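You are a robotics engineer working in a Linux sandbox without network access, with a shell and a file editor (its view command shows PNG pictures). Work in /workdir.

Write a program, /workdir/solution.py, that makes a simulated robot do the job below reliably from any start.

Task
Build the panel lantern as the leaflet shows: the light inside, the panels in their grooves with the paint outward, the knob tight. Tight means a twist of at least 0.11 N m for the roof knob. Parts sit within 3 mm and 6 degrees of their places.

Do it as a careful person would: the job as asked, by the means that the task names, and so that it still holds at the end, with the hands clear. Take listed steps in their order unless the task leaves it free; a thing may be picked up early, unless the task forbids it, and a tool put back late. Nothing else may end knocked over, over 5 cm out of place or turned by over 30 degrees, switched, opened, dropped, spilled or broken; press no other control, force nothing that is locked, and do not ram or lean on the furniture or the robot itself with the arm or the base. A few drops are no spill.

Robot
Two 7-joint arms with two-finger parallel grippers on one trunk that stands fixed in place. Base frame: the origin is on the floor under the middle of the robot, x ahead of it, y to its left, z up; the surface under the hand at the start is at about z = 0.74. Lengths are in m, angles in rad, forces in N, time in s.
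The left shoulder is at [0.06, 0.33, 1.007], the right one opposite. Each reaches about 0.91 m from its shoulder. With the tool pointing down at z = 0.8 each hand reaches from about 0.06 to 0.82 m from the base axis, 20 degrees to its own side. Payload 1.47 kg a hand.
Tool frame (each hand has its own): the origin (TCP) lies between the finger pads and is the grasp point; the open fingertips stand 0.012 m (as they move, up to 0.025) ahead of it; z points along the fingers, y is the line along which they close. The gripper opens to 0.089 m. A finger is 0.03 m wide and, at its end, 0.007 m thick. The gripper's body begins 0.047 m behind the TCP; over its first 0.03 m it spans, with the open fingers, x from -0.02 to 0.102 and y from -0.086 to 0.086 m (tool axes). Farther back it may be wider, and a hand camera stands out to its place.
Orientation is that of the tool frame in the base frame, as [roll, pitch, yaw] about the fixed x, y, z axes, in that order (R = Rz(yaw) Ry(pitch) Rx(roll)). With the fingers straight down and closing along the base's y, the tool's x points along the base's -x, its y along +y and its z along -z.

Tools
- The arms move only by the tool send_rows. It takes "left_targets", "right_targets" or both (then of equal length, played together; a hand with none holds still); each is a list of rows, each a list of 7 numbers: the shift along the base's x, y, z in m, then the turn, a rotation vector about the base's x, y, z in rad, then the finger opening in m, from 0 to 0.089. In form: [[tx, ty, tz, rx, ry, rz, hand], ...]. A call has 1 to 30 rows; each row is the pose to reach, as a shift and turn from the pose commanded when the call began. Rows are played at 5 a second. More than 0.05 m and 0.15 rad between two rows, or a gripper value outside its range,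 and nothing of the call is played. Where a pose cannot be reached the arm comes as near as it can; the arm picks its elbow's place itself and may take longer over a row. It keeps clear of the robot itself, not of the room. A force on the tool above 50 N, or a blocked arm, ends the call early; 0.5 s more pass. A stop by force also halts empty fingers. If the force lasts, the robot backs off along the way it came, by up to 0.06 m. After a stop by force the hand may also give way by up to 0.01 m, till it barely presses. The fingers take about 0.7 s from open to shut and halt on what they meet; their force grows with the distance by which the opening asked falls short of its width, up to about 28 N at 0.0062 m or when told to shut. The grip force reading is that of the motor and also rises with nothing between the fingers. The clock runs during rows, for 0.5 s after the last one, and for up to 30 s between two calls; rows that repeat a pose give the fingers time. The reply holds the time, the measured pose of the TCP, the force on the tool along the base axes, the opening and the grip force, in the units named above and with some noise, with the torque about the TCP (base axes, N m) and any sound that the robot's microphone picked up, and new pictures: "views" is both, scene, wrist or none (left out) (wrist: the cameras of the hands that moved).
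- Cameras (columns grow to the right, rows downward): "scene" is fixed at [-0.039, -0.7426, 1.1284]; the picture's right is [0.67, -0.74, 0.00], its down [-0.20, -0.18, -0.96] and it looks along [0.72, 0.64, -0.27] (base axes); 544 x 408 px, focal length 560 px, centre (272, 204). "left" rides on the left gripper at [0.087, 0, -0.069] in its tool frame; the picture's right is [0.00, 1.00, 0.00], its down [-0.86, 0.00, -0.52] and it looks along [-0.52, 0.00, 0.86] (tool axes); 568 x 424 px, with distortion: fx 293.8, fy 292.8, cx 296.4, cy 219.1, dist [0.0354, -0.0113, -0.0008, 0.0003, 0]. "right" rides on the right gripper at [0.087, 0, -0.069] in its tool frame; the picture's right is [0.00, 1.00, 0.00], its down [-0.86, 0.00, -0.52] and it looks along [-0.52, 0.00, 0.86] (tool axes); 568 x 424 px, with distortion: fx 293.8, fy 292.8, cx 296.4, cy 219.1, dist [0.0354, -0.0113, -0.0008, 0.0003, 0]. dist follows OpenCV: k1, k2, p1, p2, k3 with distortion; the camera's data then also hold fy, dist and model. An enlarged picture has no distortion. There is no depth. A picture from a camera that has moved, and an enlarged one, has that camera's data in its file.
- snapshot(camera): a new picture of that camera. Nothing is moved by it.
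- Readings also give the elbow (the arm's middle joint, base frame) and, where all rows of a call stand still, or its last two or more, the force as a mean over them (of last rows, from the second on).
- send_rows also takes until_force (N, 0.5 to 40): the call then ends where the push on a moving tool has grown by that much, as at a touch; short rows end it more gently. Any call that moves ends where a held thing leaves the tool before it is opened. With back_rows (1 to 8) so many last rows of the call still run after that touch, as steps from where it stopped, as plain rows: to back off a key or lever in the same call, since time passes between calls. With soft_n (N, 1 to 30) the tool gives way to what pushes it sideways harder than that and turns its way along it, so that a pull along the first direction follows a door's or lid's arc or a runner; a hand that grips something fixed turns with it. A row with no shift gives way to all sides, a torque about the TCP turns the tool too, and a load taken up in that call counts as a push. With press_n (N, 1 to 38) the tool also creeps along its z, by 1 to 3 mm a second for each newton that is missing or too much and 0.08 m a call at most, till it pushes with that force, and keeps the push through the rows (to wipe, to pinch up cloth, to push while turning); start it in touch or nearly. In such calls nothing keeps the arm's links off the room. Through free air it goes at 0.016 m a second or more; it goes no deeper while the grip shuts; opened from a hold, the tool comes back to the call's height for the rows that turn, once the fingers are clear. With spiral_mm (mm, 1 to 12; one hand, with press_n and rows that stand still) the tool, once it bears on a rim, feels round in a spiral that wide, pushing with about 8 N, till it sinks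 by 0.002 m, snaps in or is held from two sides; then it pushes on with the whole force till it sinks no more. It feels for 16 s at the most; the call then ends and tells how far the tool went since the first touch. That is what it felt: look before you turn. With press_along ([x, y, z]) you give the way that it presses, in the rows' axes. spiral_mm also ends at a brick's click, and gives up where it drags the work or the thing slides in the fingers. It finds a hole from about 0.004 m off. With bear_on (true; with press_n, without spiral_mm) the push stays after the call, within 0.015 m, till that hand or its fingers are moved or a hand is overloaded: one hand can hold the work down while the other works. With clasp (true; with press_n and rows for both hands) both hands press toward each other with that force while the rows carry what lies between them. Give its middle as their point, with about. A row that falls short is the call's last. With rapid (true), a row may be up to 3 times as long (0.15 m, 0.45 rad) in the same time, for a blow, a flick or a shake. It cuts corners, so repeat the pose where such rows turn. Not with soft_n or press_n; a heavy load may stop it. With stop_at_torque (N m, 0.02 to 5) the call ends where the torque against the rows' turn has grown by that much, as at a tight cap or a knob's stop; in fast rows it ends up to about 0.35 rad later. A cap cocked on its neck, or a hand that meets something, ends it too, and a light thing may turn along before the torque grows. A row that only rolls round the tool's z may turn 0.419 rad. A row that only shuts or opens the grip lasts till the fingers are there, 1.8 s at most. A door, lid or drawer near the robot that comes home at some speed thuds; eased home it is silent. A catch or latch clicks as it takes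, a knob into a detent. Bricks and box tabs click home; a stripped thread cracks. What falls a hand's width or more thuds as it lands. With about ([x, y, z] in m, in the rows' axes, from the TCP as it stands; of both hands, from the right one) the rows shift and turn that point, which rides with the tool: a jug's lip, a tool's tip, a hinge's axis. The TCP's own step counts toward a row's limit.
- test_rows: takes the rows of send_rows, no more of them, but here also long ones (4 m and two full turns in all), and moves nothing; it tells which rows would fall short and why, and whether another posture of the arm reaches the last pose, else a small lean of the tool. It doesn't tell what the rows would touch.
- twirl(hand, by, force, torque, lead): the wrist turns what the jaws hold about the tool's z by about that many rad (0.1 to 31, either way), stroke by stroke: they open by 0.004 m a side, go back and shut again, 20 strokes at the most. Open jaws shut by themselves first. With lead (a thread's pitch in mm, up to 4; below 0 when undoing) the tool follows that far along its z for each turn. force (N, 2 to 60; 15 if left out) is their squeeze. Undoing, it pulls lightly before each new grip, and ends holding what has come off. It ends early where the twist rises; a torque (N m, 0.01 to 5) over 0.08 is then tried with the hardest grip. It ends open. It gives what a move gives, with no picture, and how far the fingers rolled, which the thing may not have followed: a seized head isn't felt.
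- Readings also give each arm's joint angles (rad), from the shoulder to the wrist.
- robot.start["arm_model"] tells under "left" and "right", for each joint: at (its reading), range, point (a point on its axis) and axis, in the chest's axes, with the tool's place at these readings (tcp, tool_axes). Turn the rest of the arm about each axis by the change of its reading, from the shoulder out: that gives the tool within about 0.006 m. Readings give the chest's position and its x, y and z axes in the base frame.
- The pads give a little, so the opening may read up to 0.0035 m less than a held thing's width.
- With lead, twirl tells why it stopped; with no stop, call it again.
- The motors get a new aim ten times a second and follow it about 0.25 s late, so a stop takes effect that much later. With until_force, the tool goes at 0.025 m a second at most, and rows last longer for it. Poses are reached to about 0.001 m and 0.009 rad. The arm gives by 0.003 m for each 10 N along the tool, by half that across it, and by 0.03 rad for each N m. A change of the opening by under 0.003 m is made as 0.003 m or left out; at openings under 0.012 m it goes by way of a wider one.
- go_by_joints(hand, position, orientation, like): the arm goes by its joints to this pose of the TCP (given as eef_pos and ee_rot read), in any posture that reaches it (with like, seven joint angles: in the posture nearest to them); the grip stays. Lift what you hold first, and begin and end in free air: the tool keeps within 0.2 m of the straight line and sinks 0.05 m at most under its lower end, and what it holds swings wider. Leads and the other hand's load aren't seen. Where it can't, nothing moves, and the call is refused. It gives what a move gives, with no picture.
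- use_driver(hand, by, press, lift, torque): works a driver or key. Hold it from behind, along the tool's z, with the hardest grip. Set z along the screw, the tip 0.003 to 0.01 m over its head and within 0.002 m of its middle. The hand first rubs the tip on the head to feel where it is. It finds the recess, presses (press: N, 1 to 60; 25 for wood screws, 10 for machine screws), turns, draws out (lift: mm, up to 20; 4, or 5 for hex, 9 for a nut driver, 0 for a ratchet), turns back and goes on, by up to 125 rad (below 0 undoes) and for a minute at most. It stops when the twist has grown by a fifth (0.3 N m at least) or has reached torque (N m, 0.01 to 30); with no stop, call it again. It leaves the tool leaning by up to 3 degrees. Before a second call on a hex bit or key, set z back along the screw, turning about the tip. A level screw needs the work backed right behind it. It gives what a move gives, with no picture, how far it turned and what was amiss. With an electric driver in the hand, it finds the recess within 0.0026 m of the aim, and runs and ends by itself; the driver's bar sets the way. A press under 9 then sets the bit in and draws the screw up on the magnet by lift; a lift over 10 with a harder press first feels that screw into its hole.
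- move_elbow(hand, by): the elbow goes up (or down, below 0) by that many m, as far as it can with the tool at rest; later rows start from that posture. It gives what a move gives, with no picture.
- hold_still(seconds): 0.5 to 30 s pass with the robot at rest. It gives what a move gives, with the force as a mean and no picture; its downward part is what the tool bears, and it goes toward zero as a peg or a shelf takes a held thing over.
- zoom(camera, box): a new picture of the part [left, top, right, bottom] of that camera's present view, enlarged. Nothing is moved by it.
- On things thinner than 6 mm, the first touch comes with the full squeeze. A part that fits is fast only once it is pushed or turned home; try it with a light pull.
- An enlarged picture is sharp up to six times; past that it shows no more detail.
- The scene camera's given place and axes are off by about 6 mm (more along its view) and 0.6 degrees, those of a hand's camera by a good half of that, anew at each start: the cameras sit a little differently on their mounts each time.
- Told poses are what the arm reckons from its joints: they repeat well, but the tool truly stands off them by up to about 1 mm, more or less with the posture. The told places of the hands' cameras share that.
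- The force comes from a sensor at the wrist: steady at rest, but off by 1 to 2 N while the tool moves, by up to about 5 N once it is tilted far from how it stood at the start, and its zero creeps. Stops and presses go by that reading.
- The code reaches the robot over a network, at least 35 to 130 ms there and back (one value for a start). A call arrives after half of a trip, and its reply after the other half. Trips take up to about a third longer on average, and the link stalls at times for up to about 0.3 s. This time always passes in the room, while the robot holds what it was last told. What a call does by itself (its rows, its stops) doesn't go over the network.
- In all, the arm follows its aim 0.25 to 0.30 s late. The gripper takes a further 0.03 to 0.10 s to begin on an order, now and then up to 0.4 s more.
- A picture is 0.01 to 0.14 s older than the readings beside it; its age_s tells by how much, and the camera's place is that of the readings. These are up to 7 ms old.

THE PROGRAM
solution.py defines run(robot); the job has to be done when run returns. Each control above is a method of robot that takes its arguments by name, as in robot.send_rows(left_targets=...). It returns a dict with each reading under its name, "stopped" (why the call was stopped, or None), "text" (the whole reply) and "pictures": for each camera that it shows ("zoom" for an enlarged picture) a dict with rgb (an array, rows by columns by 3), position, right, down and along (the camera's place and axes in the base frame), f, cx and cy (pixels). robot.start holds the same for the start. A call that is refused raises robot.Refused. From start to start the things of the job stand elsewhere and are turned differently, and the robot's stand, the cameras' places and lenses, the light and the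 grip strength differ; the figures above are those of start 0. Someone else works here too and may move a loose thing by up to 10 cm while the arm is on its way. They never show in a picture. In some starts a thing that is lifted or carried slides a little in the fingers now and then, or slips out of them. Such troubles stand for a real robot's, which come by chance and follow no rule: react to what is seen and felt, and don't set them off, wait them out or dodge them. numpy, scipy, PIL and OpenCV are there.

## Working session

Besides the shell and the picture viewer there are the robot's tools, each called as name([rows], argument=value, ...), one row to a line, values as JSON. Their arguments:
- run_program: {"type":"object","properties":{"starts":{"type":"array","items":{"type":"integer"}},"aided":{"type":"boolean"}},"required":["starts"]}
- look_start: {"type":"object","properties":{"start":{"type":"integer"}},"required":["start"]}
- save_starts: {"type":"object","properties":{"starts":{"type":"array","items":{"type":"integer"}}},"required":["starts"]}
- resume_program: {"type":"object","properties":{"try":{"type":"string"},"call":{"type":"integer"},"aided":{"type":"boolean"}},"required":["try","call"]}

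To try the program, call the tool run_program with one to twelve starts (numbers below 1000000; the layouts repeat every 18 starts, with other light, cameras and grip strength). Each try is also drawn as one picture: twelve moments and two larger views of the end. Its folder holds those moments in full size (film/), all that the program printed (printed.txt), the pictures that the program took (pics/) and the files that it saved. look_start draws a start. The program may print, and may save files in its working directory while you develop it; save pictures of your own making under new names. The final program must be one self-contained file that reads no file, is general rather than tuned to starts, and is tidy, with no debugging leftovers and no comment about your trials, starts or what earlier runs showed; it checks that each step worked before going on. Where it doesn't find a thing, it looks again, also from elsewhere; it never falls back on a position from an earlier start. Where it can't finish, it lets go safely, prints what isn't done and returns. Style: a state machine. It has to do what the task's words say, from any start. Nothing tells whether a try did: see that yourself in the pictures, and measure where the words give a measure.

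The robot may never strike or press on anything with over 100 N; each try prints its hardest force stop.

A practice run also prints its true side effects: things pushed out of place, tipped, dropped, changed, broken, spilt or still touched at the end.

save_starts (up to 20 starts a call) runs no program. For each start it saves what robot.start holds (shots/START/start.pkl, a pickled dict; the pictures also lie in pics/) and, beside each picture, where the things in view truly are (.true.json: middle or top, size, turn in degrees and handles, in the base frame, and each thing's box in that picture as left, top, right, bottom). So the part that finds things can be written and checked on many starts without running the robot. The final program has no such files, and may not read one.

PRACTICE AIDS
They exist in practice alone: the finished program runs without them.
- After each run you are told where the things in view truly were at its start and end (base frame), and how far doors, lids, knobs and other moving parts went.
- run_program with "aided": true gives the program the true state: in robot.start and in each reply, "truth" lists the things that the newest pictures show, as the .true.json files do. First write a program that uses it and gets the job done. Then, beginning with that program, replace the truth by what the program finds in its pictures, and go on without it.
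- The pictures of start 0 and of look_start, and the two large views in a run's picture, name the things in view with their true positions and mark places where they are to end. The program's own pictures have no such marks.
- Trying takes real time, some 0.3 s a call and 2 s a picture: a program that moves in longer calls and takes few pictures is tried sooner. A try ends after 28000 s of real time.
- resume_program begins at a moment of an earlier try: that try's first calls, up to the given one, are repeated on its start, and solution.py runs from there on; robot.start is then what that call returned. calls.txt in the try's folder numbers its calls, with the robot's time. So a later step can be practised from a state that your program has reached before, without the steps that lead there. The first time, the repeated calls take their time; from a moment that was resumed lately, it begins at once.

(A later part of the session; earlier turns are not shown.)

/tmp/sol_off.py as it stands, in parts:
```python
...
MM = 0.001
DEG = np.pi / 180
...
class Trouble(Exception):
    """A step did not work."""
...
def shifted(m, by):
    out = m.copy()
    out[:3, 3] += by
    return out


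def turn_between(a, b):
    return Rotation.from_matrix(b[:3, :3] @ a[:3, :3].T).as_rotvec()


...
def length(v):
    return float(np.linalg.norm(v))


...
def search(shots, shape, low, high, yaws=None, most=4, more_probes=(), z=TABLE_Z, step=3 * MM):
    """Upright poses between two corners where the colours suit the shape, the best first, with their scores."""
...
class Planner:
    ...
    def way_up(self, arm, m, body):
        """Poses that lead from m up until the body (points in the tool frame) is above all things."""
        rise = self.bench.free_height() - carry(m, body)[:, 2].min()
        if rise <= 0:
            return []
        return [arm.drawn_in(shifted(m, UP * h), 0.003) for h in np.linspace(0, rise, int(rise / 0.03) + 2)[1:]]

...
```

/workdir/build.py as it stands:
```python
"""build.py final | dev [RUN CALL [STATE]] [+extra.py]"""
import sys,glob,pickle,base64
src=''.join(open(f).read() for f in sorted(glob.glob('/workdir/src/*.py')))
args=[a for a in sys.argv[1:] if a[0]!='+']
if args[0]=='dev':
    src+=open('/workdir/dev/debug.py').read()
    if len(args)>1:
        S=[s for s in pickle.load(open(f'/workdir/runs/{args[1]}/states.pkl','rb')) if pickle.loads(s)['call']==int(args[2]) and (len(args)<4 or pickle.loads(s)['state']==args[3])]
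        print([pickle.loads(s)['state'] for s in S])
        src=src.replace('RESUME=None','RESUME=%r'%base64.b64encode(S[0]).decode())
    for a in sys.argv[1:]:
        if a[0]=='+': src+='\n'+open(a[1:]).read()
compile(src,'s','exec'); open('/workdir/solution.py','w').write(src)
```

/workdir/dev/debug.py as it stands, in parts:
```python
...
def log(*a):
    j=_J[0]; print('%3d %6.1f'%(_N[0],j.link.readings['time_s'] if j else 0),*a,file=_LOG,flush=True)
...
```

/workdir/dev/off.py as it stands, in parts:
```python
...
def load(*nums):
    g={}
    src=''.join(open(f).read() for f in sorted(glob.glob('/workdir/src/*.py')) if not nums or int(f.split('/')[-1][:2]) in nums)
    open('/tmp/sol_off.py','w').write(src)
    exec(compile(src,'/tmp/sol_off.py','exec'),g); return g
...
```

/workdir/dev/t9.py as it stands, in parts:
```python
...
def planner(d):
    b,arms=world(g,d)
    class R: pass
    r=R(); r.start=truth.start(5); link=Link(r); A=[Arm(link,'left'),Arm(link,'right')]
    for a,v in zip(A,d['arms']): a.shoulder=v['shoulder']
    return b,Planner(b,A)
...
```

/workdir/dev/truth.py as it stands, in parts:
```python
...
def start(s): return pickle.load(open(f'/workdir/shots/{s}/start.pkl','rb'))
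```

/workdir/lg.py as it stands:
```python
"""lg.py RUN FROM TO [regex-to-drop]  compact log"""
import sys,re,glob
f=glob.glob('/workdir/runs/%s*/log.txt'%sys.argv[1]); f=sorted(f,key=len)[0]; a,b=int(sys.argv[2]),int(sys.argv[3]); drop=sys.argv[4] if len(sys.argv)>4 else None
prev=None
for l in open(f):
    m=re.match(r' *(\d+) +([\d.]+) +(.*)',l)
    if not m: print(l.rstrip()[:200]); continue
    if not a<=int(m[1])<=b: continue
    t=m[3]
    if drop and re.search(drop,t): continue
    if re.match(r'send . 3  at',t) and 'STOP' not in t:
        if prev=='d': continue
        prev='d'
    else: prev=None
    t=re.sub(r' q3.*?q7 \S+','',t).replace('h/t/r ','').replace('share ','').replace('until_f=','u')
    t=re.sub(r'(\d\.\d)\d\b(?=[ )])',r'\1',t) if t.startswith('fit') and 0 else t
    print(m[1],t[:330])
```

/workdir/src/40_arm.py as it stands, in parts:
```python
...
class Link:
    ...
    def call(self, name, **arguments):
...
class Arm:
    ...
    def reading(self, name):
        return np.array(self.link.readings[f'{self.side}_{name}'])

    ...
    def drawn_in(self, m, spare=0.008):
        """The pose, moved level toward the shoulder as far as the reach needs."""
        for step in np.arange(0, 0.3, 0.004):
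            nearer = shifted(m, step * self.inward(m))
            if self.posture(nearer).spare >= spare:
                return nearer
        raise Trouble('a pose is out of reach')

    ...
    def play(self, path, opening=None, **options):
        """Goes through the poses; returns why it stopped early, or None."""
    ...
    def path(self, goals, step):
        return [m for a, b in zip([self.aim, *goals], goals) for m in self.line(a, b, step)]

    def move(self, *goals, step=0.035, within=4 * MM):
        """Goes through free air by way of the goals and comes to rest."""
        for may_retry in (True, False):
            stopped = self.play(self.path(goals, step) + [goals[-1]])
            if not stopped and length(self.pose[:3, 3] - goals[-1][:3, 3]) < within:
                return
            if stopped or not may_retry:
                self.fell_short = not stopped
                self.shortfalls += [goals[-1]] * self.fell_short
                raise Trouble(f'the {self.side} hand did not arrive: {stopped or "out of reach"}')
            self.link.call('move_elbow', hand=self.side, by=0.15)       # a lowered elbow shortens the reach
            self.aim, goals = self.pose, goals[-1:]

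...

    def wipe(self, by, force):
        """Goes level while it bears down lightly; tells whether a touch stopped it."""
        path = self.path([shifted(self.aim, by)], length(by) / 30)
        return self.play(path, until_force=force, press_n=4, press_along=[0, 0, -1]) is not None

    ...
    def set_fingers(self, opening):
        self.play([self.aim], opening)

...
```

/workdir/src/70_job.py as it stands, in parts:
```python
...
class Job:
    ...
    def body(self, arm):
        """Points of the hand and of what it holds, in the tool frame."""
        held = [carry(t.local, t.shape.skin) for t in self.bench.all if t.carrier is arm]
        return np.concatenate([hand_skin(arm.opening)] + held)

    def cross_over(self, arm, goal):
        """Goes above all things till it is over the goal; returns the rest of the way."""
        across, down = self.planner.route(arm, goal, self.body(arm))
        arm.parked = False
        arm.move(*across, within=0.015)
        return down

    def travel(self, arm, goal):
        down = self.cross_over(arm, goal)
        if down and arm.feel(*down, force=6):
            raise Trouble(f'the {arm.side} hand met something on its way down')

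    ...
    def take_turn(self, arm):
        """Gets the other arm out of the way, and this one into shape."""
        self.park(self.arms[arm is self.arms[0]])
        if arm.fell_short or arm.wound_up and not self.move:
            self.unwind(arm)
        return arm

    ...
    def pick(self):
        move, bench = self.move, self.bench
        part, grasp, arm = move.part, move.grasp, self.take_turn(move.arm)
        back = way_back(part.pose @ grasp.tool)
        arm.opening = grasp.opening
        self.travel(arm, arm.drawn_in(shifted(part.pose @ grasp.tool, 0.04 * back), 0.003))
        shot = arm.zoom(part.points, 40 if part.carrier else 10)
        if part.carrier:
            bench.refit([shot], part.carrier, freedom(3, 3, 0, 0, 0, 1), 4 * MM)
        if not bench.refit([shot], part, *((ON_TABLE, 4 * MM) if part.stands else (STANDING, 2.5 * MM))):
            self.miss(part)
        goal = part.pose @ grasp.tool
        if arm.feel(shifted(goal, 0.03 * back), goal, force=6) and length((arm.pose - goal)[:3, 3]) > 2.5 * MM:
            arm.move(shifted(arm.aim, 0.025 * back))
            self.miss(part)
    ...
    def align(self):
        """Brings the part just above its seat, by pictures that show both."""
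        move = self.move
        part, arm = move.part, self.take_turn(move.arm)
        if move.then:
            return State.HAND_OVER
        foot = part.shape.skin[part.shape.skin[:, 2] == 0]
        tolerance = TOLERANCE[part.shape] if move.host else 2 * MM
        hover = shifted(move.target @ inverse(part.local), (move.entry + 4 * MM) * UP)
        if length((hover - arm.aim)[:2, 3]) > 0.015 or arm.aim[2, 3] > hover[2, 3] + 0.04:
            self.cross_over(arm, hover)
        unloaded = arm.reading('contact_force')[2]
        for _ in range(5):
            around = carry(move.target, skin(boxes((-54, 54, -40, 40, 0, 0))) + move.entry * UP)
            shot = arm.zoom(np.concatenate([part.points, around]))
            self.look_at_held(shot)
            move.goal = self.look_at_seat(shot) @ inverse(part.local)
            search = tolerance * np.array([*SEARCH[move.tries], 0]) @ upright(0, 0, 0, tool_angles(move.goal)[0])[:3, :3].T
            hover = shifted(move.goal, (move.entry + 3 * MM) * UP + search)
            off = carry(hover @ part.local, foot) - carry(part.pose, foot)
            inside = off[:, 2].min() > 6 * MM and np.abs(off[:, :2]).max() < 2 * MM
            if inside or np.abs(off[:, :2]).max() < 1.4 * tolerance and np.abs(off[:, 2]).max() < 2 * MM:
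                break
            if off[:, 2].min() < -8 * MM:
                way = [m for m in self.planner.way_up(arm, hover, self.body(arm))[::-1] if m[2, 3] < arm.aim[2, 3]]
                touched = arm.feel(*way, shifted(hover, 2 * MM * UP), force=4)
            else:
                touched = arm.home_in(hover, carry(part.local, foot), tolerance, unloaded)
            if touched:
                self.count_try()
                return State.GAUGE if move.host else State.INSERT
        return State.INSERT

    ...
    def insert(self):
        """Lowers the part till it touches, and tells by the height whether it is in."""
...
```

```bash
cd /workdir; python3 lg.py 041_start218 376 440 | cut -c1-175; python3 lg.py 041_start218 150 166 | cut -c1-175
```

```text
376 fit panel [376] 0.97 n 118 d (0.10 -0.54 -0.03 | 0.08 -0.31 0.07) at 609.0 127.8 747.6 T 0.0 -0.6 0.4 y180 t0
376 PAINT bare 0.03 n 336 eye 0.097
376 PAINT T 0.0 -0.6 0.4 y-0 t0
376 PLAN panel lean 0 to base w 4 ov 28
376 PICK panel 2 left panel try 0
377 send l 12  at 608.5 126.9 906.5 -93.6 -0.4 -0.5 F [-0.1 -0.5 -0.1] Tz -0.01 gap 22.0 
378 send l 8 u6 at 608.1 126.7 871.9 -93.6 -0.4 -0.5 F [-0.3 -0.3  0.2] Tz 0.0 gap 22.0 
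379 fit panel block [379] 0.99 n 89 d (0.06 0.07 0.00 | 0.00 0.00 -0.10) at 630.8 126.3 740.0 T 1.2 -1.3 0.0 y-0 t0
379 fit panel [379] 1.00 n 48 d (-0.57 -0.08 0.10 | 0.12 -0.07 0.06) at 608.9 128.5 748.1 T 0.2 -1.3 -0.1 y-0 t0
380 send l 8 u6 at 608.2 127.7 832.8 -93.6 -0.4 -0.4 F [-0.3 -0.5 -0.2] Tz -0.01 gap 22.0 
381 send l 1  at 608.5 127.8 832.6 -93.6 -0.4 -0.3 F [ 0.2 -0.8  0.1] Tz -0.03 gap 4.0 
382 send l 4  at 608.4 127.3 854.6 -93.6 -0.4 -0.4 F [-0.3 -0.5  0. ] Tz -0.01 gap 4.0 
382 ALIGN panel 2 left panel try 0
383 send l 11  at 562.0 -45.2 967.2 -63.7 -0.0 -0.3 F [-0.4 -0.4 -0.3] Tz -0.01 gap 4.0 
384 fit panel [384] 1.00 n 22 d (0.81 -0.76 0.09 | -0.09 -0.55 -0.05) at 561.1 -46.2 882.8 T 0.8 -0.4 -0.8 y-0 t1
384 fit base [384] 0.85 n 468 d (0.11 -0.34 2.25 | 0.00 0.00 0.40) at 596.9 -37.1 742.2 T 0.1 0.1 -2.2 y0 t0
384 fit post [384] 0.92 n 66 d (-0.01 0.09 -0.01 | 0.12 -0.01 0.17) at 538.5 -20.2 750.2 T -0.4 0.2 -2.2 y-0 t0
384 fit post [384] 0.97 n 68 d (-0.01 0.05 -0.03 | -0.01 0.03 0.02) at 580.0 -95.5 750.2 T -0.1 -0.6 -2.2 y0 t0
385 send l 6 u4 at 561.7 -45.9 963.9 -63.0 0.1 -0.4 F [-0.1 -0.6  0.2] Tz -0.01 gap 4.0 
386 fit panel [386] 1.00 n 22 d (-0.12 0.08 -0.29 | 0.06 0.12 -0.00) at 560.8 -46.9 879.2 T 0.1 -0.6 -0.2 y0 t1
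386 fit base [386] 0.87 n 460 d (-0.13 0.03 2.11 | 0.00 0.00 0.00) at 596.8 -37.1 742.1 T 0.2 0.1 -2.1 y0 t0
386 fit post [386] 0.94 n 65 d (0.01 0.10 -0.01 | 0.14 -0.02 0.27) at 538.4 -20.2 750.1 T -0.3 0.3 -2.1 y-0 t0
386 fit post [386] 0.97 n 67 d (-0.00 0.04 -0.03 | -0.01 0.03 -0.02) at 579.9 -95.5 750.1 T 0.1 -0.5 -2.1 y0 t0
387 send l 5 u4 at 563.0 -46.4 960.2 -62.5 0.1 -0.4 F [-0.4 -0.4 -0.2] Tz 0.0 gap 4.0 
388 fit panel [388] 1.00 n 22 d (-0.26 0.11 0.57 | 0.05 0.08 0.00) at 562.1 -47.2 876.0 T 0.8 -1.3 -1.0 y-0 t1
388 fit base [388] 0.84 n 453 d (0.25 0.36 2.11 | 0.00 0.00 0.00) at 596.8 -36.7 742.1 T 0.2 -0.3 -2.1 y0 t0
388 fit post [388] 0.91 n 66 d (-0.02 0.06 -0.01 | 0.09 -0.02 0.19) at 538.4 -19.8 750.1 T -0.3 -0.2 -2.1 y-0 t0
388 fit post [388] 0.94 n 65 d (-0.00 0.02 -0.03 | -0.02 0.02 0.04) at 580.0 -95.1 750.1 T 0.0 -0.9 -2.1 y0 t0
389 send l 5 u4 at 562.4 -48.0 956.8 -61.7 -0.1 0.1 F [-0.2 -0.6 -0.5] Tz -0.02 gap 4.0 
390 fit panel [390] 1.00 n 22 d (-0.03 -0.06 0.06 | -0.05 0.01 -0.00) at 561.9 -48.1 872.7 T 0.2 -1.0 -0.7 y-0 t0
390 fit base [390] 0.85 n 437 d (-0.13 -0.30 2.20 | 0.00 0.00 -0.01) at 596.8 -37.0 742.2 T 0.2 0.0 -2.2 y0 t0
390 fit post [390] 0.94 n 62 d (0.00 0.08 -0.01 | 0.10 -0.02 0.34) at 538.5 -20.1 750.2 T -0.4 0.2 -2.2 y-0 t0
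390 fit post [390] 0.95 n 62 d (-0.01 0.00 -0.02 | -0.01 0.03 0.04) at 580.0 -95.4 750.2 T -0.0 -0.6 -2.2 y0 t0
391 send l 4 u4 at 562.7 -49.2 953.6 -61.2 0.1 -0.4 F [-0.3 -0.7 -0.3] Tz -0.01 gap 4.0 
392 fit panel [392] 0.96 n 23 d (0.08 0.22 0.26 | 0.01 0.00 0.02) at 562.0 -49.9 869.8 T 0.9 -0.5 -0.8 y0 t1
392 fit base [392] 0.86 n 431 d (0.12 0.22 1.84 | 0.00 0.00 0.01) at 596.8 -36.8 741.8 T 0.2 -0.2 -1.8 y0 t0
392 fit post [392] 0.96 n 54 d (-0.02 0.00 -0.00 | 0.04 -0.04 0.52) at 538.4 -19.9 749.8 T -0.4 -0.1 -1.8 y-0 t0
392 fit post [392] 0.92 n 62 d (-0.01 -0.00 -0.02 | -0.02 0.02 0.01) at 580.0 -95.2 749.8 T -0.0 -0.8 -1.8 y0 t0
393 send l 3 u4 at 562.8 -51.0 949.7 -61.2 0.3 0.3 F [-0.5 -0.6 -0.3] Tz -0.01 gap 4.0 
393 INSERT panel 2 left panel try 0
394 send l 17 u3 at 561.9 -50.6 936.9 -61.2 0.2 0.3 F [-0.3 -0.6  0.5] Tz -0.01 gap 4.0 STOP row 17 (left hand): the force on the tool changed by as muc
394 RESULT panel try 1 GAUGE off x -3.39..-3.38 y 6.25..6.47 left 89.2
394 GAUGE panel 2 left panel try 1
395 send l 3  at 555.9 -54.8 945.6 -61.2 0.3 0.3 F [-0.4 -0.6  0.3] Tz -0.01 gap 4.0 
396 send l 10 u3 at 555.9 -54.3 925.9 -61.1 0.2 0.3 F [-0.6 -0.5  0. ] Tz 0.0 gap 4.0 
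396 TROUBLE the panel does not touch down where it should
396 RECOVER panel 2 left panel try 1
397 send l 4  at 556.2 -53.7 957.3 -61.2 0.3 0.3 F [-0.3 -0.3 -0.1] Tz -0.02 gap 4.0 
397 ALIGN panel 2 left panel try 0
398 fit panel [398] 1.00 n 22 d (-0.24 -0.07 0.41 | 0.03 0.09 -0.01) at 556.3 -54.0 873.9 T 0.1 -0.3 -0.9 y0 t1
398 fit base [398] 0.89 n 418 d (-0.18 -0.07 2.07 | 0.00 0.00 0.00) at 596.7 -36.9 742.1 T 0.3 -0.1 -2.1 y0 t0
398 fit post [398] 0.98 n 63 d (-0.05 0.02 -0.02 | -0.04 0.04 0.01) at 579.8 -95.3 750.1 T 0.2 -0.7 -2.1 y0 t0
399 send l 4 u4 at 558.3 -52.6 953.9 -60.7 0.5 -0.1 F [-0.2 -0.5 -0.3] Tz -0.01 gap 4.0 
400 fit panel [400] 1.00 n 22 d (0.31 -0.10 -0.31 | -0.01 -0.15 -0.01) at 558.1 -53.8 870.2 T 0.1 -0.9 -1.2 y-0 t1
400 fit base [400] 0.89 n 421 d (0.28 0.01 2.01 | 0.00 0.00 -0.02) at 597.0 -36.8 742.0 T 0.0 -0.2 -2.0 y0 t0
400 fit post [400] 0.97 n 64 d (-0.03 0.02 -0.02 | -0.03 0.02 0.02) at 580.1 -95.2 750.0 T -0.1 -0.8 -2.0 y0 t0
401 send l 3 u4 at 559.5 -52.5 951.4 -60.2 0.5 -0.1 F [-0.8 -0.4 -0.2] Tz -0.01 gap 4.0 
402 fit panel [402] 1.00 n 25 d (0.21 0.64 0.29 | 0.01 0.11 0.05) at 560.0 -53.5 868.0 T 0.2 -1.0 -1.0 y0 t1
402 fit base [402] 0.87 n 413 d (0.00 -0.22 2.00 | 0.00 0.00 0.03) at 597.1 -37.0 742.0 T -0.1 -0.0 -2.0 y0 t0
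402 fit post [402] 0.94 n 62 d (-0.05 0.01 -0.03 | -0.03 0.02 0.10) at 580.2 -95.4 750.0 T -0.2 -0.6 -2.0 y-0 t0
403 send l 3 u4 at 561.3 -52.4 949.2 -60.2 0.5 -0.1 F [-0.5 -0.3  0.1] Tz -0.01 gap 4.0 
404 fit panel [404] 1.00 n 22 d (-0.10 -0.62 -0.00 | -0.04 0.07 -0.04) at 561.2 -53.7 865.8 T -0.0 -0.9 -1.7 y0 t1
404 fit base [404] 0.85 n 415 d (-0.25 0.04 1.87 | 0.00 0.00 0.00) at 596.8 -37.0 741.9 T 0.2 0.0 -1.9 y0 t0
404 fit post [404] 0.97 n 40 d (0.04 -0.03 -0.01 | 0.07 0.03 0.71) at 538.4 -20.3 749.9 T -0.3 -0.7 -1.9 y-1 t0
404 fit post [404] 0.90 n 61 d (-0.02 0.01 -0.02 | -0.04 -0.00 0.12) at 580.0 -95.5 749.9 T 0.0 -0.5 -1.9 y-0 t0
405 send l 2 u4 at 561.5 -52.4 948.2 -60.2 0.5 -0.1 F [-0.6 -0.4 -0.1] Tz -0.01 gap 4.0 
406 fit panel [406] 1.00 n 22 d (-0.12 0.08 0.27 | 0.04 0.03 0.00) at 561.4 -53.5 865.0 T -0.2 -1.0 -2.0 y0 t1
406 fit base [406] 0.86 n 417 d (0.29 0.10 1.89 | 0.00 0.00 -0.03) at 597.0 -36.8 741.9 T -0.0 -0.2 -1.9 y0 t0
406 fit post [406] 0.95 n 39 d (0.02 0.01 -0.00 | 0.09 0.03 0.54) at 538.6 -20.0 749.9 T -0.6 -1.0 -1.9 y-0 t0
406 fit post [406] 0.92 n 62 d (-0.01 0.02 -0.01 | -0.02 0.00 0.13) at 580.2 -95.2 749.9 T -0.1 -0.8 -1.9 y-0 t0
407 send l 2 u4 at 561.3 -52.2 947.1 -60.2 0.5 -0.1 F [-0.4 -0.7 -0.2] Tz -0.01 gap 4.0 
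407 INSERT panel 2 left panel try 0
408 send l 15 u3 at 560.9 -52.5 937.1 -60.2 0.5 -0.1 F [-0.4 -0.7  0.6] Tz -0.01 gap 4.0 STOP row 13 (left hand): the force on the tool changed by as muc
408 RESULT panel try 1 GAUGE off x -2.90..-2.83 y 3.23..4.26 left 90.0
408 GAUGE panel 2 left panel try 1
409 send l 3  at 554.9 -56.0 945.6 -60.2 0.5 -0.1 F [-0.4 -0.3 -0.1] Tz -0.01 gap 4.0 
410 send l 11 u3 at 554.8 -56.5 937.3 -60.2 0.5 -0.1 F [-0.4 -0.7  0.6] Tz -0.01 gap 4.0 STOP row 7 (left hand): the force on the tool changed by as much
411 send l 4  at 557.8 -53.1 954.8 -60.2 0.5 -0.1 F [-0.5 -0.7 -0.2] Tz -0.01 gap 4.0 
412 move l 0 by=0.15 at 558.0 -53.0 954.7 -60.2 0.4 -0.1 F [-0.4 -0.3 -0.2] Tz -0.01 gap 4.0 
413 send l 2  at 560.0 -51.6 958.9 -60.2 0.5 -0.1 F [-0.5 -0.7 -0.4] Tz -0.01 gap 4.0 
413 TROUBLE the left hand did not arrive: out of reach
413 RECOVER panel 2 left panel try 1
414 send l 1  at 560.2 -51.2 963.4 -59.7 0.5 -0.1 F [-0.3 -0.9  0. ] Tz -0.02 gap 4.0 
414 ALIGN panel 2 left panel try 0
415 send l 1  at 560.8 -50.4 968.2 -59.7 0.5 -0.1 F [-0.5 -0.5 -0.3] Tz -0.01 gap 4.0 
416 send l 9  at 345.8 112.5 1086.9 -59.7 0.5 -0.1 F [-0.2 -0.5 -0.2] Tz -0.01 gap 4.0 
417 go_b l 0  at 346.2 112.1 1086.5 -37.5 10.0 -0.0 F [-0.5 -0.8  0.1] Tz 0.01 gap 4.0 
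418 send l 2  at 346.1 111.9 1087.7 -37.0 10.1 0.0 F [-0.7 -0.4 -0.2] Tz 0.01 gap 4.0 
419 send l 9  at 564.2 130.1 967.6 -93.6 -0.2 -0.1 F [-0.2 -0.3  0. ] Tz -0.01 gap 4.0 
420 fit panel [420] 1.00 n 22 d (0.14 -0.16 -0.13 | -0.04 -0.07 -0.01) at 563.4 130.2 884.1 T 1.5 -1.2 -0.1 y-0 t0
420 fit panel block [420] 0.98 n 119 d (-0.11 0.99 -0.21 | 0.00 0.00 0.08) at 629.8 126.2 739.8 T 1.2 -1.2 0.2 y-0 t0
421 send l 24 u4 at 562.9 130.5 850.5 -93.6 -0.1 -0.1 F [-0.6 -0.9  0.3] Tz -0.01 gap 4.0 
422 fit panel [422] 1.00 n 22 d (0.28 -0.15 -0.54 | -0.06 -0.09 -0.01) at 561.9 130.1 766.4 T 0.9 -0.3 -0.4 y-0 t0
422 fit panel block [422] 0.99 n 75 d (-0.29 -0.30 0.05 | 0.00 0.00 0.02) at 630.1 125.9 740.1 T 0.9 -0.9 -0.1 y-0 t0
423 send l 3  at 563.5 130.2 849.8 -93.6 -0.1 -0.1 F [-0.2 -0.7  0. ] Tz -0.01 gap 4.0 
433 fit panel [433] 1.00 n 22 d (-0.03 0.16 0.33 | 0.04 -0.04 0.01) at 562.7 130.6 765.8 T 1.3 -0.4 0.2 y-0 t0
433 fit panel block [433] 1.00 n 75 d (0.12 0.03 0.11 | 0.00 0.00 0.02) at 630.1 126.1 740.1 T 0.9 -1.1 -0.1 y-0 t0
433 INSERT panel 2 left panel try 0
434 send l 8 u3 at 563.6 130.1 842.0 -93.7 -0.6 0.1 F [-0.3 -0.8 -0.2] Tz -0.01 gap 4.0 
435 send l 8 u4 at 563.6 130.6 832.0 -93.7 -0.6 0.2 F [-0.4 -0.2  0.5] Tz -0.01 gap 4.0 STOP row 6 (left hand): the force on the tool changed by as much
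435 RESULT panel try 0 RELEASE off x -0.03..-0.02 y -0.00..0.04 left 0.1
435 RELEASE panel 2 left panel try 0
436 send l 1  at 563.6 130.6 831.9 -93.7 -0.6 0.1 F [-0.5 -0.5  0.3] Tz -0.01 gap 18.0 
437 send l 4  at 563.0 130.1 856.7 -93.7 -0.6 0.2 F [-0.5 -0.6  0.1] Tz 0.0 gap 18.0 
437 HUNT panel 2 
437 ARRANGE panel 2 
437 CHOOSE panel 2 
438 send l 11  at 439.1 165.0 917.1 -50.2 30.1 -0.1 F [-0.5 -0.9  0.3] Tz 0.05 gap 18.0 
439 fit panel block [439] 0.87 n 67 d (0.26 -0.17 -0.23 | 0.00 0.00 0.08) at 630.2 126.3 739.8 T 0.8 -1.3 0.2 y-0 t0
440 fit panel [440] 0.97 n 119 d (-0.21 0.75 0.02 | -2.34 0.18 0.03) at 563.6 130.9 747.8 T 0.6 -0.6 0.2 y-0 t2
440 PAINT bare 0.02 n 336 eye -0.113
440 PAINT T 0.6 -0.6 0.2 y-0 t2
440 PLAN panel lean 2 to base w 4 ov 28
440 PICK panel 2 right panel try 0
150 LOCATE post merit 0.60 cloud 1210 mid 507 -115 751 lean 90 T 0.5 0.2 -0.5 y0 t90
150 HUNT post 2 
150 ARRANGE post 2 
150 CHOOSE post 2 
150 PLAN post lean 90 to table lean 0 w 20 ov 20
150 PICK post 2 right post try 0
151 send r 20  at 509.8 -140.2 911.7 91.8 29.6 1.0 F [ 0.6  0.1 -0.2] Tz -0.02 gap 34.1 
152 send r 24 u6 at 509.2 -140.9 810.2 91.7 29.5 1.1 F [ 0.1  0.3 -0.2] Tz -0.05 gap 34.1 
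153 fit post [153] 0.94 n 66 d (-0.28 0.19 0.58 | -0.68 0.15 0.25) at 505.8 -57.8 750.0 T 0.4 0.8 0.4 y0 t90
154 send r 9 u6 at 508.3 -140.9 769.4 91.8 30.5 0.6 F [ 0.6  0.5 -0.3] Tz -0.01 gap 34.1 
155 send r 1  at 508.7 -141.3 769.5 91.7 30.5 0.5 F [1.  0.1 0.9] Tz -0.03 gap 20.0 
156 send r 4  at 508.8 -140.9 791.1 91.8 30.4 0.6 F [ 0.4  0.2 -0.6] Tz -0.04 gap 20.0 
156 ALIGN post 2 right post try 0
157 fit post [157] 0.88 n 52 d (-0.27 0.86 0.03 | 0.66 0.39 0.04) at 506.3 -57.4 770.9 T 0.3 0.4 0.9 y1 t90
158 send r 21 u4 at 509.1 -142.7 797.5 73.5 17.1 1.0 F [ 0.2 -0.3 -0.4] Tz -0.02 gap 20.0 STOP row 5 (right hand): the force on the tool changed by as muc
158 INSERT post 2 right post try 1
159 send r 6 u3 at 509.1 -142.8 808.6 73.5 17.1 1.0 F [ 0.3 -0.2 -0.8] Tz -0.02 gap 20.0 
159 RESULT post try 1 RELEASE off x 62.10..91.25 y -11.14..29.12 left -15.0
159 RELEASE post 2 right post try 1
160 send r 1  at 509.1 -142.8 808.7 73.5 17.1 1.0 F [ 0.3 -0.2 -0.5] Tz -0.02 gap 34.3 
161 send r 4  at 509.0 -143.4 833.4 73.5 17.1 1.0 F [ 0.2  0.  -0.5] Tz -0.02 gap 34.3 
161 HUNT post 2 
161 ARRANGE post 2 
161 CHOOSE post 2 
162 send r 8  at 475.6 -167.6 927.4 48.3 29.9 -0.1 F [ 0.7  0.1 -0.1] Tz 0.01 gap 34.3 
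163 fit post [163] 0.45 n 56 d (-4.97 -1.07 0.14 | 0.00 0.00 15.06) at 498.4 -144.8 740.1 T 3.6 27.8 -48.1 y-104 t90
163 TROUBLE the post is not where it was
163 RECOVER post 2 
163 SURVEY post 2 
164 send r 8  at 509.6 -250.6 1109.8 -0.2 30.1 -0.1 F [ 0.6 -0.2  0.3] Tz 0.04 gap 34.3 
166 send l 11  at 509.5 130.1 1110.1 -0.2 30.1 -0.2 F [-0.2 -0.1  0.3] Tz -0.01 gap 51.9 
```

```bash
cd /workdir; grep -E "^(377|382|383|385|387|389|391|393|394|396|407|412|413|416|417) .*(send|move|go_b)" runs/041_start218/log.txt | sed 's/F \[.*gap [0-9.]*//' | cut -c1-150; cat > solution.py <<'EOF'
import numpy as np
def run(robot):
    def show(r): print(r['left_eef_pos'],r['left_ee_rot'],r['left_joint angles'],r['left_elbow'],r.get('stopped'))
    s=robot.start
    show(s); print(s['right_eef_pos'],s['right_elbow'])
    rows=[[0,0,-0.005*k,0,0,0,0] for k in range(1,6)]
    print(robot.test_rows(left_targets=rows)['text'][:600])
    r=robot.send_rows(left_targets=rows,until_force=4); show(r); print(r['text'][:300])
    r=robot.send_rows(left_targets=rows[:3]); show(r); print(r['text'][:300])
EOF
python3 -c "
import pickle; s=pickle.load(open('shots/200/start.pkl','rb')); print(s['arm_model']['left']['range'])"
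```

```text
377  661.8    send l 12  at 608.5 126.9 906.5 h/t/r -93.6 -0.4 -0.5  q3 -2.1 q5 -0.7 q6 1.2/1.1 q7 -0.9/-1.3 
382  669.1    send l 4  at 608.4 127.3 854.6 h/t/r -93.6 -0.4 -0.4  q3 -2.1 q5 -0.7 q6 1.1/1.0 q7 -0.8/-1.3 
383  672.0    send l 11  at 562.0 -45.2 967.2 h/t/r -63.7 -0.0 -0.3  q3 -1.6 q5 -1.1 q6 1.7/1.3 q7 0.0/-0.5 
385  673.3    send l 6 until_f=4 at 561.7 -45.9 963.9 h/t/r -63.0 0.1 -0.4  q3 -1.6 q5 -1.2 q6 1.7/1.3 q7 0.1/-0.5 
387  674.8    send l 5 until_f=4 at 563.0 -46.4 960.2 h/t/r -62.5 0.1 -0.4  q3 -1.6 q5 -1.2 q6 1.7/1.3 q7 0.1/-0.4 
389  676.2    send l 5 until_f=4 at 562.4 -48.0 956.8 h/t/r -61.7 -0.1 0.1  q3 -1.6 q5 -1.2 q6 1.7/1.3 q7 0.1/-0.4 
391  677.5    send l 4 until_f=4 at 562.7 -49.2 953.6 h/t/r -61.2 0.1 -0.4  q3 -1.6 q5 -1.2 q6 1.7/1.3 q7 0.1/-0.4 
393  678.9    send l 3 until_f=4 at 562.8 -51.0 949.7 h/t/r -61.2 0.3 0.3  q3 -1.6 q5 -1.2 q6 1.7/1.3 q7 0.1/-0.4 
394  683.0    send l 17 until_f=3 at 561.9 -50.6 936.9 h/t/r -61.2 0.2 0.3  q3 -1.6 q5 -1.2 q6 1.7/1.2 q7 0.1/-0.4 STOP row 17 (left hand): the force 
396  686.8    send l 10 until_f=3 at 555.9 -54.3 925.9 h/t/r -61.1 0.2 0.3  q3 -1.6 q5 -1.2 q6 1.7/1.2 q7 0.1/-0.4 
407  694.5    send l 2 until_f=4 at 561.3 -52.2 947.1 h/t/r -60.2 0.5 -0.1  q3 -1.6 q5 -1.2 q6 1.7/1.3 q7 0.1/-0.4 
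412  703.3    move l 0 by=0.15 at 558.0 -53.0 954.7 h/t/r -60.2 0.4 -0.1  q3 -1.6 q5 -1.2 q6 1.7/1.3 q7 0.1/-0.4 
413  704.1    send l 2  at 560.0 -51.6 958.9 h/t/r -60.2 0.5 -0.1  q3 -1.6 q5 -1.1 q6 1.7/1.3 q7 0.1/-0.4 
416  708.5    send l 9  at 345.8 112.5 1086.9 h/t/r -59.7 0.5 -0.1  q3 -0.9 q5 -0.8 q6 1.8/1.4 q7 0.4/-0.4 
417  711.0    go_b l 0  at 346.2 112.1 1086.5 h/t/r -37.5 10.0 -0.0  q3 -0.0 q5 0.0 q6 1.3/1.3 q7 -0.0/-0.0 
[[-3.05433, 3.05433], [-2.02458, 2.05949], [-3.05433, 3.05433], [-0.05236, 3.15905], [-3.05433, 3.05433], [-1.65806, 3.10669], [-3.05433, 3.05433]]
```

resume_program(try="041_start218", call=383)

```text
start 218: the program ran to its end; ended at 675 s after 3 calls; force stops 0; side effects: lantern panel is still touched; picture: runs/042_start218/film.png
truly, at the start (base frame, m): lantern base middle [0.643, -0.03, 0.751], turned -66.0 degrees; battery tea light middle [0.625, 0.255, 0.758], turned 122.0 degrees; grooved post middle [0.663, -0.207, 0.806], turned -91.0 degrees; grooved post middle [0.662, -0.267, 0.806], turned 89.0 degrees; grooved post middle [0.723, -0.208, 0.806], turned -1.0 degrees; grooved post middle [0.722, -0.268, 0.806], turned 179.0 degrees; poured panel middle [0.564, 0.13, 0.792], turned -94.0 degrees; poured panel middle [0.611, 0.127, 0.792], turned -94.0 degrees; poured panel middle [0.654, 0.124, 0.792], turned -94.0 degrees; poured panel middle [0.701, 0.121, 0.792], turned -94.0 degrees; lantern roof middle [0.552, -0.272, 0.76], turned 88.0 degrees; roof knob middle [0.632, -0.414, 0.754], turned 172.0 degrees; slotted block middle [0.632, 0.125, 0.751], turned -94.0 degrees; post block middle [0.692, -0.238, 0.752], turned -91.0 degrees
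truly, at the end (base frame, m): lantern base middle [0.597, -0.037, 0.751], turned -61.0 degrees; battery tea light middle [0.598, -0.037, 0.774], turned 92.0 degrees; grooved post middle [0.538, -0.02, 0.806], turned -61.0 degrees; grooved post middle [0.614, 0.022, 0.806], turned -151.0 degrees; grooved post middle [0.656, -0.054, 0.806], turned 119.0 degrees; grooved post middle [0.58, -0.096, 0.806], turned 29.0 degrees; poured panel middle [0.576, 0.001, 0.806], turned -151.0 degrees; poured panel middle [0.562, -0.047, 0.895], turned -64.0 degrees; poured panel middle [0.654, 0.124, 0.792], turned -94.0 degrees; poured panel middle [0.699, 0.121, 0.792], turned -94.0 degrees; lantern roof middle [0.552, -0.272, 0.76], turned 88.0 degrees; roof knob middle [0.632, -0.414, 0.754], turned 172.0 degrees; slotted block middle [0.631, 0.125, 0.751], turned -94.0 degrees; post block middle [0.692, -0.238, 0.752], turned -91.0 degrees; lantern leaflet middle [0.869, 0.018, 0.873], turned -93.0 degrees
[0.562, -0.0454, 0.967] [3.137, 0.0, -1.112] [3.061, -1.119, -1.595, 1.196, -1.133, 1.71, 0.028] [0.327, 0.299, 1.1338] None
[0.3797, -0.4195, 1.0799] [-0.1489, -0.4591, 1.175]
every row is in reach
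[0.5617, -0.0452, 0.942] [3.135, 0.0, -1.112] [3.035, -1.147, -1.613, 1.253, -1.147, 1.663, 0.045] [0.3318, 0.306, 1.1259] None
time_s: 673.9
left_eef_pos: [0.5617, -0.0452, 0.942]
left_ee_rot: [3.135, 0.0, -1.112]
left_contact_force: [-0.2, -0.7, -0.2]
left_ft_torque: [0.09, -0.03, -0.01]
left_finger_gap: 0.004
left_grasp_force: 26.4
left_joint angles: [3.035, -1.147, -1.613, 1.253, -1.147, 1.663, 0.045]
left_elbow: [0.3318
[0.5617, -0.0461, 0.9357] [3.14, -0.003, -1.113] [3.03, -1.152, -1.618, 1.269, -1.155, 1.648, 0.051] [0.3327, 0.3079, 1.1241] None
time_s: 675.1
left_eef_pos: [0.5617, -0.0461, 0.9357]
left_ee_rot: [3.14, -0.003, -1.113]
left_contact_force: [0.9, -1.5, 11.3]
left_ft_torque: [0.3, 0.0, -0.02]
left_finger_gap: 0.004
left_grasp_force: 25.4
left_joint angles: [3.03, -1.152, -1.618, 1.269, -1.155, 1.648, 0.051]
left_elbow: [0.3327,
```

```bash
cd /workdir; python3 - <<'EOF'
import re,glob,numpy as np
Q=[]
for f in sorted(glob.glob('runs/041_*/log.txt')+glob.glob('runs/027_*/log.txt')):
    L=open(f).read().split('\n')
    for i,l in enumerate(L):
        if re.match(r'\s*\d+\s+[\d.]+ PICK',l):
            for k in L[i+1:i+12]:
                if 'until_f=6' in k:
                    m=re.search(r'q3 (\S+) q5 (\S+) q6 (\S+)/',k); Q.append([float(v) for v in m.groups()]); break
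Q=np.array(Q); print(len(Q),np.histogram(np.abs(Q[:,0]),[0,.5,1,1.3,1.5,1.8,2.2,3.2])[0],np.histogram(np.abs(Q[:,1]),[0,.5,1,1.3,1.5,1.8,2.2,3.2])[0],(Q[:,2]<0).sum())
EOF
grep -n "\.feel(" src/*.py | cut -c1-170
```

```text
289 [136 120  17   2   0  10   4] [182 102   4   1   0   0   0] 0
src/70_job.py:75:        if down and arm.feel(*down, force=6):
src/70_job.py:330:        if not arm.feel(shifted(floor, -9 * MM * UP), force=4, step=2 * MM) or arm.pose[2, 3] > floor[2, 3] + 3 * MM:
src/70_job.py:379:        if arm.feel(shifted(start, -4 * MM * UP), force=3, step=MM):
src/70_job.py:382:            if arm.wipe(way / 3, force=8) if is_hooked else arm.feel(shifted(arm.aim, way / 3), force=4):
src/70_job.py:395:        arm.feel(shifted(arm.aim, way), force=10)
src/70_job.py:413:        if arm.feel(shifted(goal, 0.03 * back), goal, force=6) and length((arm.pose - goal)[:3, 3]) > 2.5 * MM:
src/70_job.py:419:            arm.feel(shifted(goal, -(reach_out + 5 * MM) * back), force=3, step=MM)
src/70_job.py:447:        if not taker.feel(before_grip(0.03), before_grip(0), force=4):
src/70_job.py:493:                touched = arm.feel(*way, shifted(hover, 2 * MM * UP), force=4)
src/70_job.py:512:            arm.feel(self.at_height(-0.015), force=3, step=2 * MM)
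src/70_job.py:515:        touched = self.height_left() > move.entry and arm.feel(self.at_height(move.entry - 4 * MM), force=3, step=MM)
src/70_job.py:518:                touched = arm.feel(self.at_height(-0.012), force=force, step=3 * MM)
src/70_job.py:538:        if not arm.feel(self.at_height(move.entry - 12 * MM), force=3, step=2 * MM):
src/70_job.py:632:            arm.feel(shifted(arm.aim, (TABLE_Z - 0.03 - part.points[:, 2].min()) * UP), force=3)
```

```bash
cd /workdir; cat > /tmp/e22.py <<'EOF'
import sys; sys.path.insert(0,'dev'); from ed import *
cut(A,"    def move(self, *goals, step=0.035, within=4 * MM):","    def wipe(",
'''    def fall_short(self, goal):
        self.fell_short = True
        self.shortfalls.append(goal)
        raise Trouble(f'the {self.side} hand does not reach where it should')

    def move(self, *goals, step=0.035, within=4 * MM):
        """Goes through free air by way of the goals and comes to rest."""
        for is_retry in (False, True):
            if is_retry:
                self.link.call('move_elbow', hand=self.side, by=0.15)       # a lowered elbow shortens the reach
                self.aim, goals = self.pose, goals[-1:]
            stopped = self.play(self.path(goals, step) + [goals[-1]])
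            if stopped:
                raise Trouble(f'the {self.side} hand did not arrive: {stopped}')
            if length((self.pose - goals[-1])[:3, 3]) < within:
                return
        self.fall_short(goals[-1])

    def feel(self, *goals, force, step=5 * MM):
        """Goes slowly by way of the goals; tells whether a touch stopped it."""
        before, way = self.reading('contact_force'), (goals[-1] - self.aim)[:3, 3]
        stopped = self.play(self.path(goals, step), until_force=force)
        if stopped and 'left the tool' in stopped:
            raise Trouble(f'the {self.side} hand lost what it held')
        if (before - self.reading('contact_force')) @ way > 0.75 * force * length(way):
            self.aim, stopped = self.pose, 'a touch at the very end'
        if not stopped and length((self.pose - goals[-1])[:3, 3]) > 8 * MM:
            self.fall_short(goals[-1])
        return stopped is not None

''')
sub(J,"        if arm.fell_short or arm.wound_up and not self.move:","        if arm.fell_short or arm.wound_up and not any(t.carrier is arm for t in self.bench.all):")
sub(J,"""        self.travel(arm, arm.drawn_in(shifted(part.pose @ grasp.tool, 0.04 * back), 0.003))
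""","""        above = arm.drawn_in(shifted(part.pose @ grasp.tool, 0.04 * back), 0.003)
        self.cross_over(arm, above)
        self.travel(self.take_turn(arm), above)         # the arm may have wound itself up on the way
""")
sub(J,"""        if length((hover - arm.aim)[:2, 3]) > 0.015 or arm.aim[2, 3] > hover[2, 3] + 0.04:
""","""        way = (hover - arm.aim)[:3, 3]
        if length(way[:2]) > 0.015 or way[2] < -0.04 or length(turn_between(arm.aim, hover)) > 10 * DEG:
""")
sub(J,"""                way = [m for m in self.planner.way_up(arm, hover, self.body(arm))[::-1] if m[2, 3] < arm.aim[2, 3]]
                touched = arm.feel(*way, shifted""","""                down = [m for m in self.planner.way_up(arm, hover, self.body(arm))[::-1] if m[2, 3] < arm.aim[2, 3]]
                touched = arm.feel(*down, shifted""")
sub(J,"""        arm.feel(shifted(arm.aim, way), force=10)
        self.bench.base.pose = shifted(self.bench.base.pose, (arm.aim - start)[:3, 3] * (1, 1, 0))
        arm.set_fingers(opening)
""","""        with contextlib.suppress(Trouble):              # the fingers have to open in any case
            arm.feel(shifted(arm.aim, way), force=10)
        self.bench.base.pose = shifted(self.bench.base.pose, (arm.aim - start)[:3, 3] * (1, 1, 0))
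        arm.set_fingers(opening)
""")
EOF
python3 /tmp/e22.py; python3 build.py dev; cat dev/drop.py dev/want.py; cat ev.py | head -30; grep -h "RESULT panel" runs/041_start219/log.txt; python3 lg.py 041_start219 356 392 | cut -c1-170
```

```text
_DICE=[None]; _DROPPED=set()
def _force_drop(self):
    """opens the fingers somewhere on the way"""
    m=self.move; arm=self.take_turn(m.arm); dice=_DICE[0]
    hover=shifted(m.target@inverse(m.part.local),(m.entry+8*MM)*UP)
    route=self.planner.route(arm,hover,self.body(arm)); path=arm.path(route[0]+route[1],0.035)
    k=int(dice.integers(len(path))); n=len(path); path=(path+[path[-1]]*2)[:k+2]
    if k>26: arm.play(path[:k-26]); path=path[k-26:]; k=26
    rows=[[*map(float,(p-arm.aim)[:3,3]),*map(float,turn_between(arm.aim,p)),0.0 if i<k else min(.089,m.grasp.width+0.008)] for i,p in enumerate(path)]
    self.link.call('send_rows',**{arm.side+'_targets':rows[:30]}); arm.aim=arm.pose; arm.opening=0.0; arm.set_fingers(0)
    log('FORCED DROP',m.part.shape.name,k,'of',n)
    raise Trouble('forced drop')
_al=Job.align
def _align(self):
    m=self.move
    if _DICE[0] is None: _DICE[0]=np.random.default_rng(int(self.arms[1].mount[0,3]*1e7)%100000+globals().get('SEED',0))
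    if m.part not in _DROPPED and m.host in (self.bench.base,self.bench.roof):
        _DROPPED.add(m.part)
        if _DICE[0].random()<ODDS[m.part.shape.name]: _force_drop(self)
    return _al(self)
Job.align=_align
_ch=Job.choose
def _choose(self):
    if self.link.readings['time_s']>CAP: log('CAPPED'); return State.FINISH
    return _ch(self)
Job.choose=_choose
ODDS=dict(light=.25,post=.25,panel=.4,roof=.5,knob=.3); CAP=2200
"""ev.py RUN [FROM TO]  event summary"""
import sys,re,glob
f=min(glob.glob('/workdir/runs/%s*/log.txt'%sys.argv[1]),key=len); a,b=(int(sys.argv[2]),int(sys.argv[3])) if len(sys.argv)>2 else (0,9999)
out=[]
for l in open(f):
    m=re.match(r' *(\d+) +([\d.]+) +(.*)',l)
    if not m or not a<=int(m[1])<=b: continue
    t=m[3].strip()
    if t.startswith('LOCATE'):
        t=re.sub(r'LOCATE \w+ merit (\S+) cloud \d+',r'L \1',t)
        if out and out[-1][1].startswith('L '): t2=out.pop()[1]; t='L '+'/'.join(t2.split()[1:2]+[t[2:]])
    elif t.startswith('PLAN'):
        if re.search('lean [0-3] to (base|roof)',t): t='>'+t.split()[1]
        else: t=t[5:]
    elif t.startswith('TROUBLE'): t='!'+re.sub(r'did not arrive: stopped in row.*(left the tool).*',r'\1',t[8:])[:45]
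    elif t.startswith(('NUDGE','DRAG','CAPPED','PULL')): t=t.split()[0]
    elif t.startswith('RESULT') and 'RELEASE' not in t and 'SCREW' not in t: t='x'+t.split()[-1]
    else: continue
    out.append((m[1],t))
print('; '.join((n+' ' if t[0]!='x' else '')+t for n,t in out))
276  399.0 RESULT panel try 0 RELEASE off x 0.09..0.10 y -0.21..-0.04 left 0.2
305  444.9 RESULT panel try 0 RELEASE off x 0.06..0.06 y -0.04..0.10 left 1.1
355  510.2 RESULT panel try 1 GAUGE off x -0.11..-0.10 y 0.06..0.21 left 90.6
387  552.1 RESULT panel try 2 GAUGE off x -0.06..-0.06 y -0.11..-0.05 left 8.6
431  609.7 RESULT panel try 2 RELEASE off x 0.45..0.45 y 0.22..0.28 left 4.3
456  651.9 RESULT panel try 0 RELEASE off x 0.10..0.12 y 0.02..0.26 left 0.3
356 send l 3  at 567.1 -75.4 943.5 -10.1 0.1 0.6 F [ 0.  -0.3  0.4] Tz 0.03 gap 4.1 
357 send l 11 u3 at 566.8 -75.9 936.7 -10.2 0.1 0.6 F [-0.2 -0.3  1.1] Tz 0.04 gap 4.1 STOP row 7 (left hand): the force on the tool changed by as much
358 send l 4  at 568.2 -68.0 963.8 -10.2 -0.3 0.7 F [-0.1 -0.4  0.4] Tz 0.04 gap 4.1 
358 ALIGN panel 3 left panel try 1
359 fit panel [359] 0.96 n 28 d (-0.82 0.06 0.00 | 0.02 -0.02 0.00) at 566.7 -67.0 879.2 T 0.2 -0.7 -0.2 y-1 t1
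359 fit base [359] 0.68 n 511 d (0.52 -1.03 1.02 | 0.00 0.00 -0.21) at 575.5 -26.2 741.0 T -2.5 0.2 -1.0 y0 t0
359 fit post [359] 0.91 n 67 d (-0.20 0.37 0.01 | -0.38 -0.04 -0.68) at 610.6 -75.7 749.0 T -1.2 0.7 -1.0 y1 t0
360 send l 5 u4 at 569.6 -68.1 942.5 -9.7 -0.2 0.1 F [ 0.4 -0.5  0.7] Tz 0.02 gap 4.1 
361 fit panel [361] 1.00 n 22 d (-0.07 -0.08 0.00 | -0.06 0.06 -0.00) at 568.1 -68.1 857.9 T 0.8 -0.1 0.1 y-0 t1
361 fit base [361] 0.70 n 470 d (-0.67 1.07 -0.18 | 0.00 0.00 0.19) at 575.0 -25.1 739.8 T -2.0 -0.9 0.2 y0 t0
361 fit post [361] 0.94 n 64 d (-0.47 0.38 0.03 | -0.41 -0.31 -0.39) at 610.2 -74.7 747.9 T -0.8 -0.1 0.1 y0 t0
362 send l 3  at 569.1 -67.5 939.4 -10.2 -0.3 0.1 F [-0.3 -0.4  0.4] Tz 0.04 gap 4.1 
367 fit panel [367] 0.95 n 21 d (-1.85 0.44 -2.00 | 0.03 0.07 0.03) at 566.1 -67.1 852.2 T 1.8 -0.7 2.8 y-1 t1
367 fit base [367] 0.63 n 473 d (0.59 -0.71 0.87 | 0.00 0.00 -0.10) at 575.4 -25.9 740.9 T -2.4 -0.1 -0.9 y0 t0
367 fit post [367] 0.92 n 63 d (-0.20 0.39 0.02 | -0.42 -0.09 -0.02) at 610.7 -75.3 748.9 T -1.2 0.3 -0.9 y0 t0
368 send l 3  at 571.3 -69.3 942.4 -9.7 -0.2 0.6 F [ 0.  -0.5  0.3] Tz 0.03 gap 4.1 
377 fit panel [377] 0.95 n 21 d (-0.44 -0.33 0.24 | -0.01 0.40 -0.02) at 567.5 -68.7 856.1 T 1.9 -1.2 1.9 y-0 t1
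377 fit base [377] 0.65 n 464 d (-0.29 0.13 0.26 | 0.00 0.00 0.02) at 575.2 -25.7 740.3 T -2.2 -0.3 -0.3 y0 t0
377 fit post [377] 0.86 n 64 d (-0.33 0.36 0.03 | -0.43 -0.19 -0.38) at 610.4 -75.2 748.3 T -1.0 0.3 -0.3 y0 t0
378 send l 3  at 570.9 -68.8 941.3 -10.1 -0.0 0.1 F [-0.3 -0.6  0.5] Tz 0.04 gap 4.1 
382 fit panel [382] 0.95 n 21 d (-0.36 0.41 0.64 | 0.10 0.29 0.02) at 567.7 -67.7 855.8 T 2.7 -1.3 1.2 y-1 t1
382 fit base [382] 0.74 n 464 d (-0.54 0.87 -0.62 | 0.00 0.00 -0.03) at 574.8 -24.7 739.4 T -1.8 -1.3 0.6 y0 t0
382 fit post [382] 0.89 n 61 d (-0.46 0.13 0.04 | -0.12 -0.44 -0.88) at 610.2 -74.4 747.4 T -1.0 -0.1 0.6 y1 t0
383 send l 3  at 570.9 -68.7 940.3 -10.4 0.4 0.3 F [ 0.  -0.4  0.4] Tz 0.04 gap 4.1 
383 INSERT panel 3 left panel try 1
384 send l 8 u3 at 570.6 -67.9 932.5 -10.4 0.4 0.3 F [-0.3 -0.2  0.2] Tz 0.04 gap 4.1 
385 send l 30 u4 at 570.1 -68.4 859.3 -10.4 0.4 0.3 F [ 0.  -0.5 -0.6] Tz 0.05 gap 4.1 STOP row 27 (left hand): the force on the tool changed by as muc
386 send l 9 u8 at 570.3 -68.8 858.0 -10.4 0.3 0.3 F [-0.2 -0.5  0. ] Tz 0.04 gap 4.1 STOP row 4 (left hand): the force on the tool changed by as much
387 send l 8 u12 at 570.4 -68.9 855.8 -10.4 0.3 0.3 F [-0.2  0.   0.3] Tz 0.06 gap 4.1 STOP row 5 (left hand): the force on the tool changed by as much
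387 RESULT panel try 2 GAUGE off x -0.06..-0.06 y -0.11..-0.05 left 8.6
387 GAUGE panel 3 left panel try 2
388 send l 8  at 569.3 -76.0 946.4 -10.4 0.4 0.2 F [ 0.1 -0.5  0.6] Tz 0.04 gap 4.1 
389 send l 11 u3 at 569.7 -76.3 936.7 -10.4 0.7 0.2 F [-0.2 -0.2  1.1] Tz 0.04 gap 4.1 STOP row 8 (left hand): the force on the tool changed by as much
390 send l 4  at 570.0 -68.2 964.4 -10.4 0.2 0.4 F [-0.2 -0.3  0.5] Tz 0.02 gap 4.1 
390 ALIGN panel 3 left panel try 2
391 fit panel [391] 0.68 n 28 d (1.04 -0.28 0.00 | -0.07 -0.02 -0.01) at 567.5 -67.3 879.1 T 1.1 -0.5 0.9 y-1 t1
391 fit base [391] 0.73 n 509 d (1.26 -1.74 0.70 | 0.00 0.00 0.35) at 575.7 -26.6 740.7 T -1.7 0.6 -0.7 y-0 t0
391 fit post [391] 0.96 n 67 d (-0.21 0.53 0.03 | -0.55 -0.02 -0.61) at 611.1 -75.8 748.7 T -1.6 0.8 -0.7 y0 t0
392 send l 5 u4 at 570.1 -68.9 942.7 -9.5 0.6 0.2 F [-0.2 -0.5  0.7] Tz 0.03 gap 4.1 
```

```bash
cd /workdir; cp -r src /tmp/src_bak8; python3 build.py dev +dev/drop.py +dev/want.py
```

```text
(no output)
```

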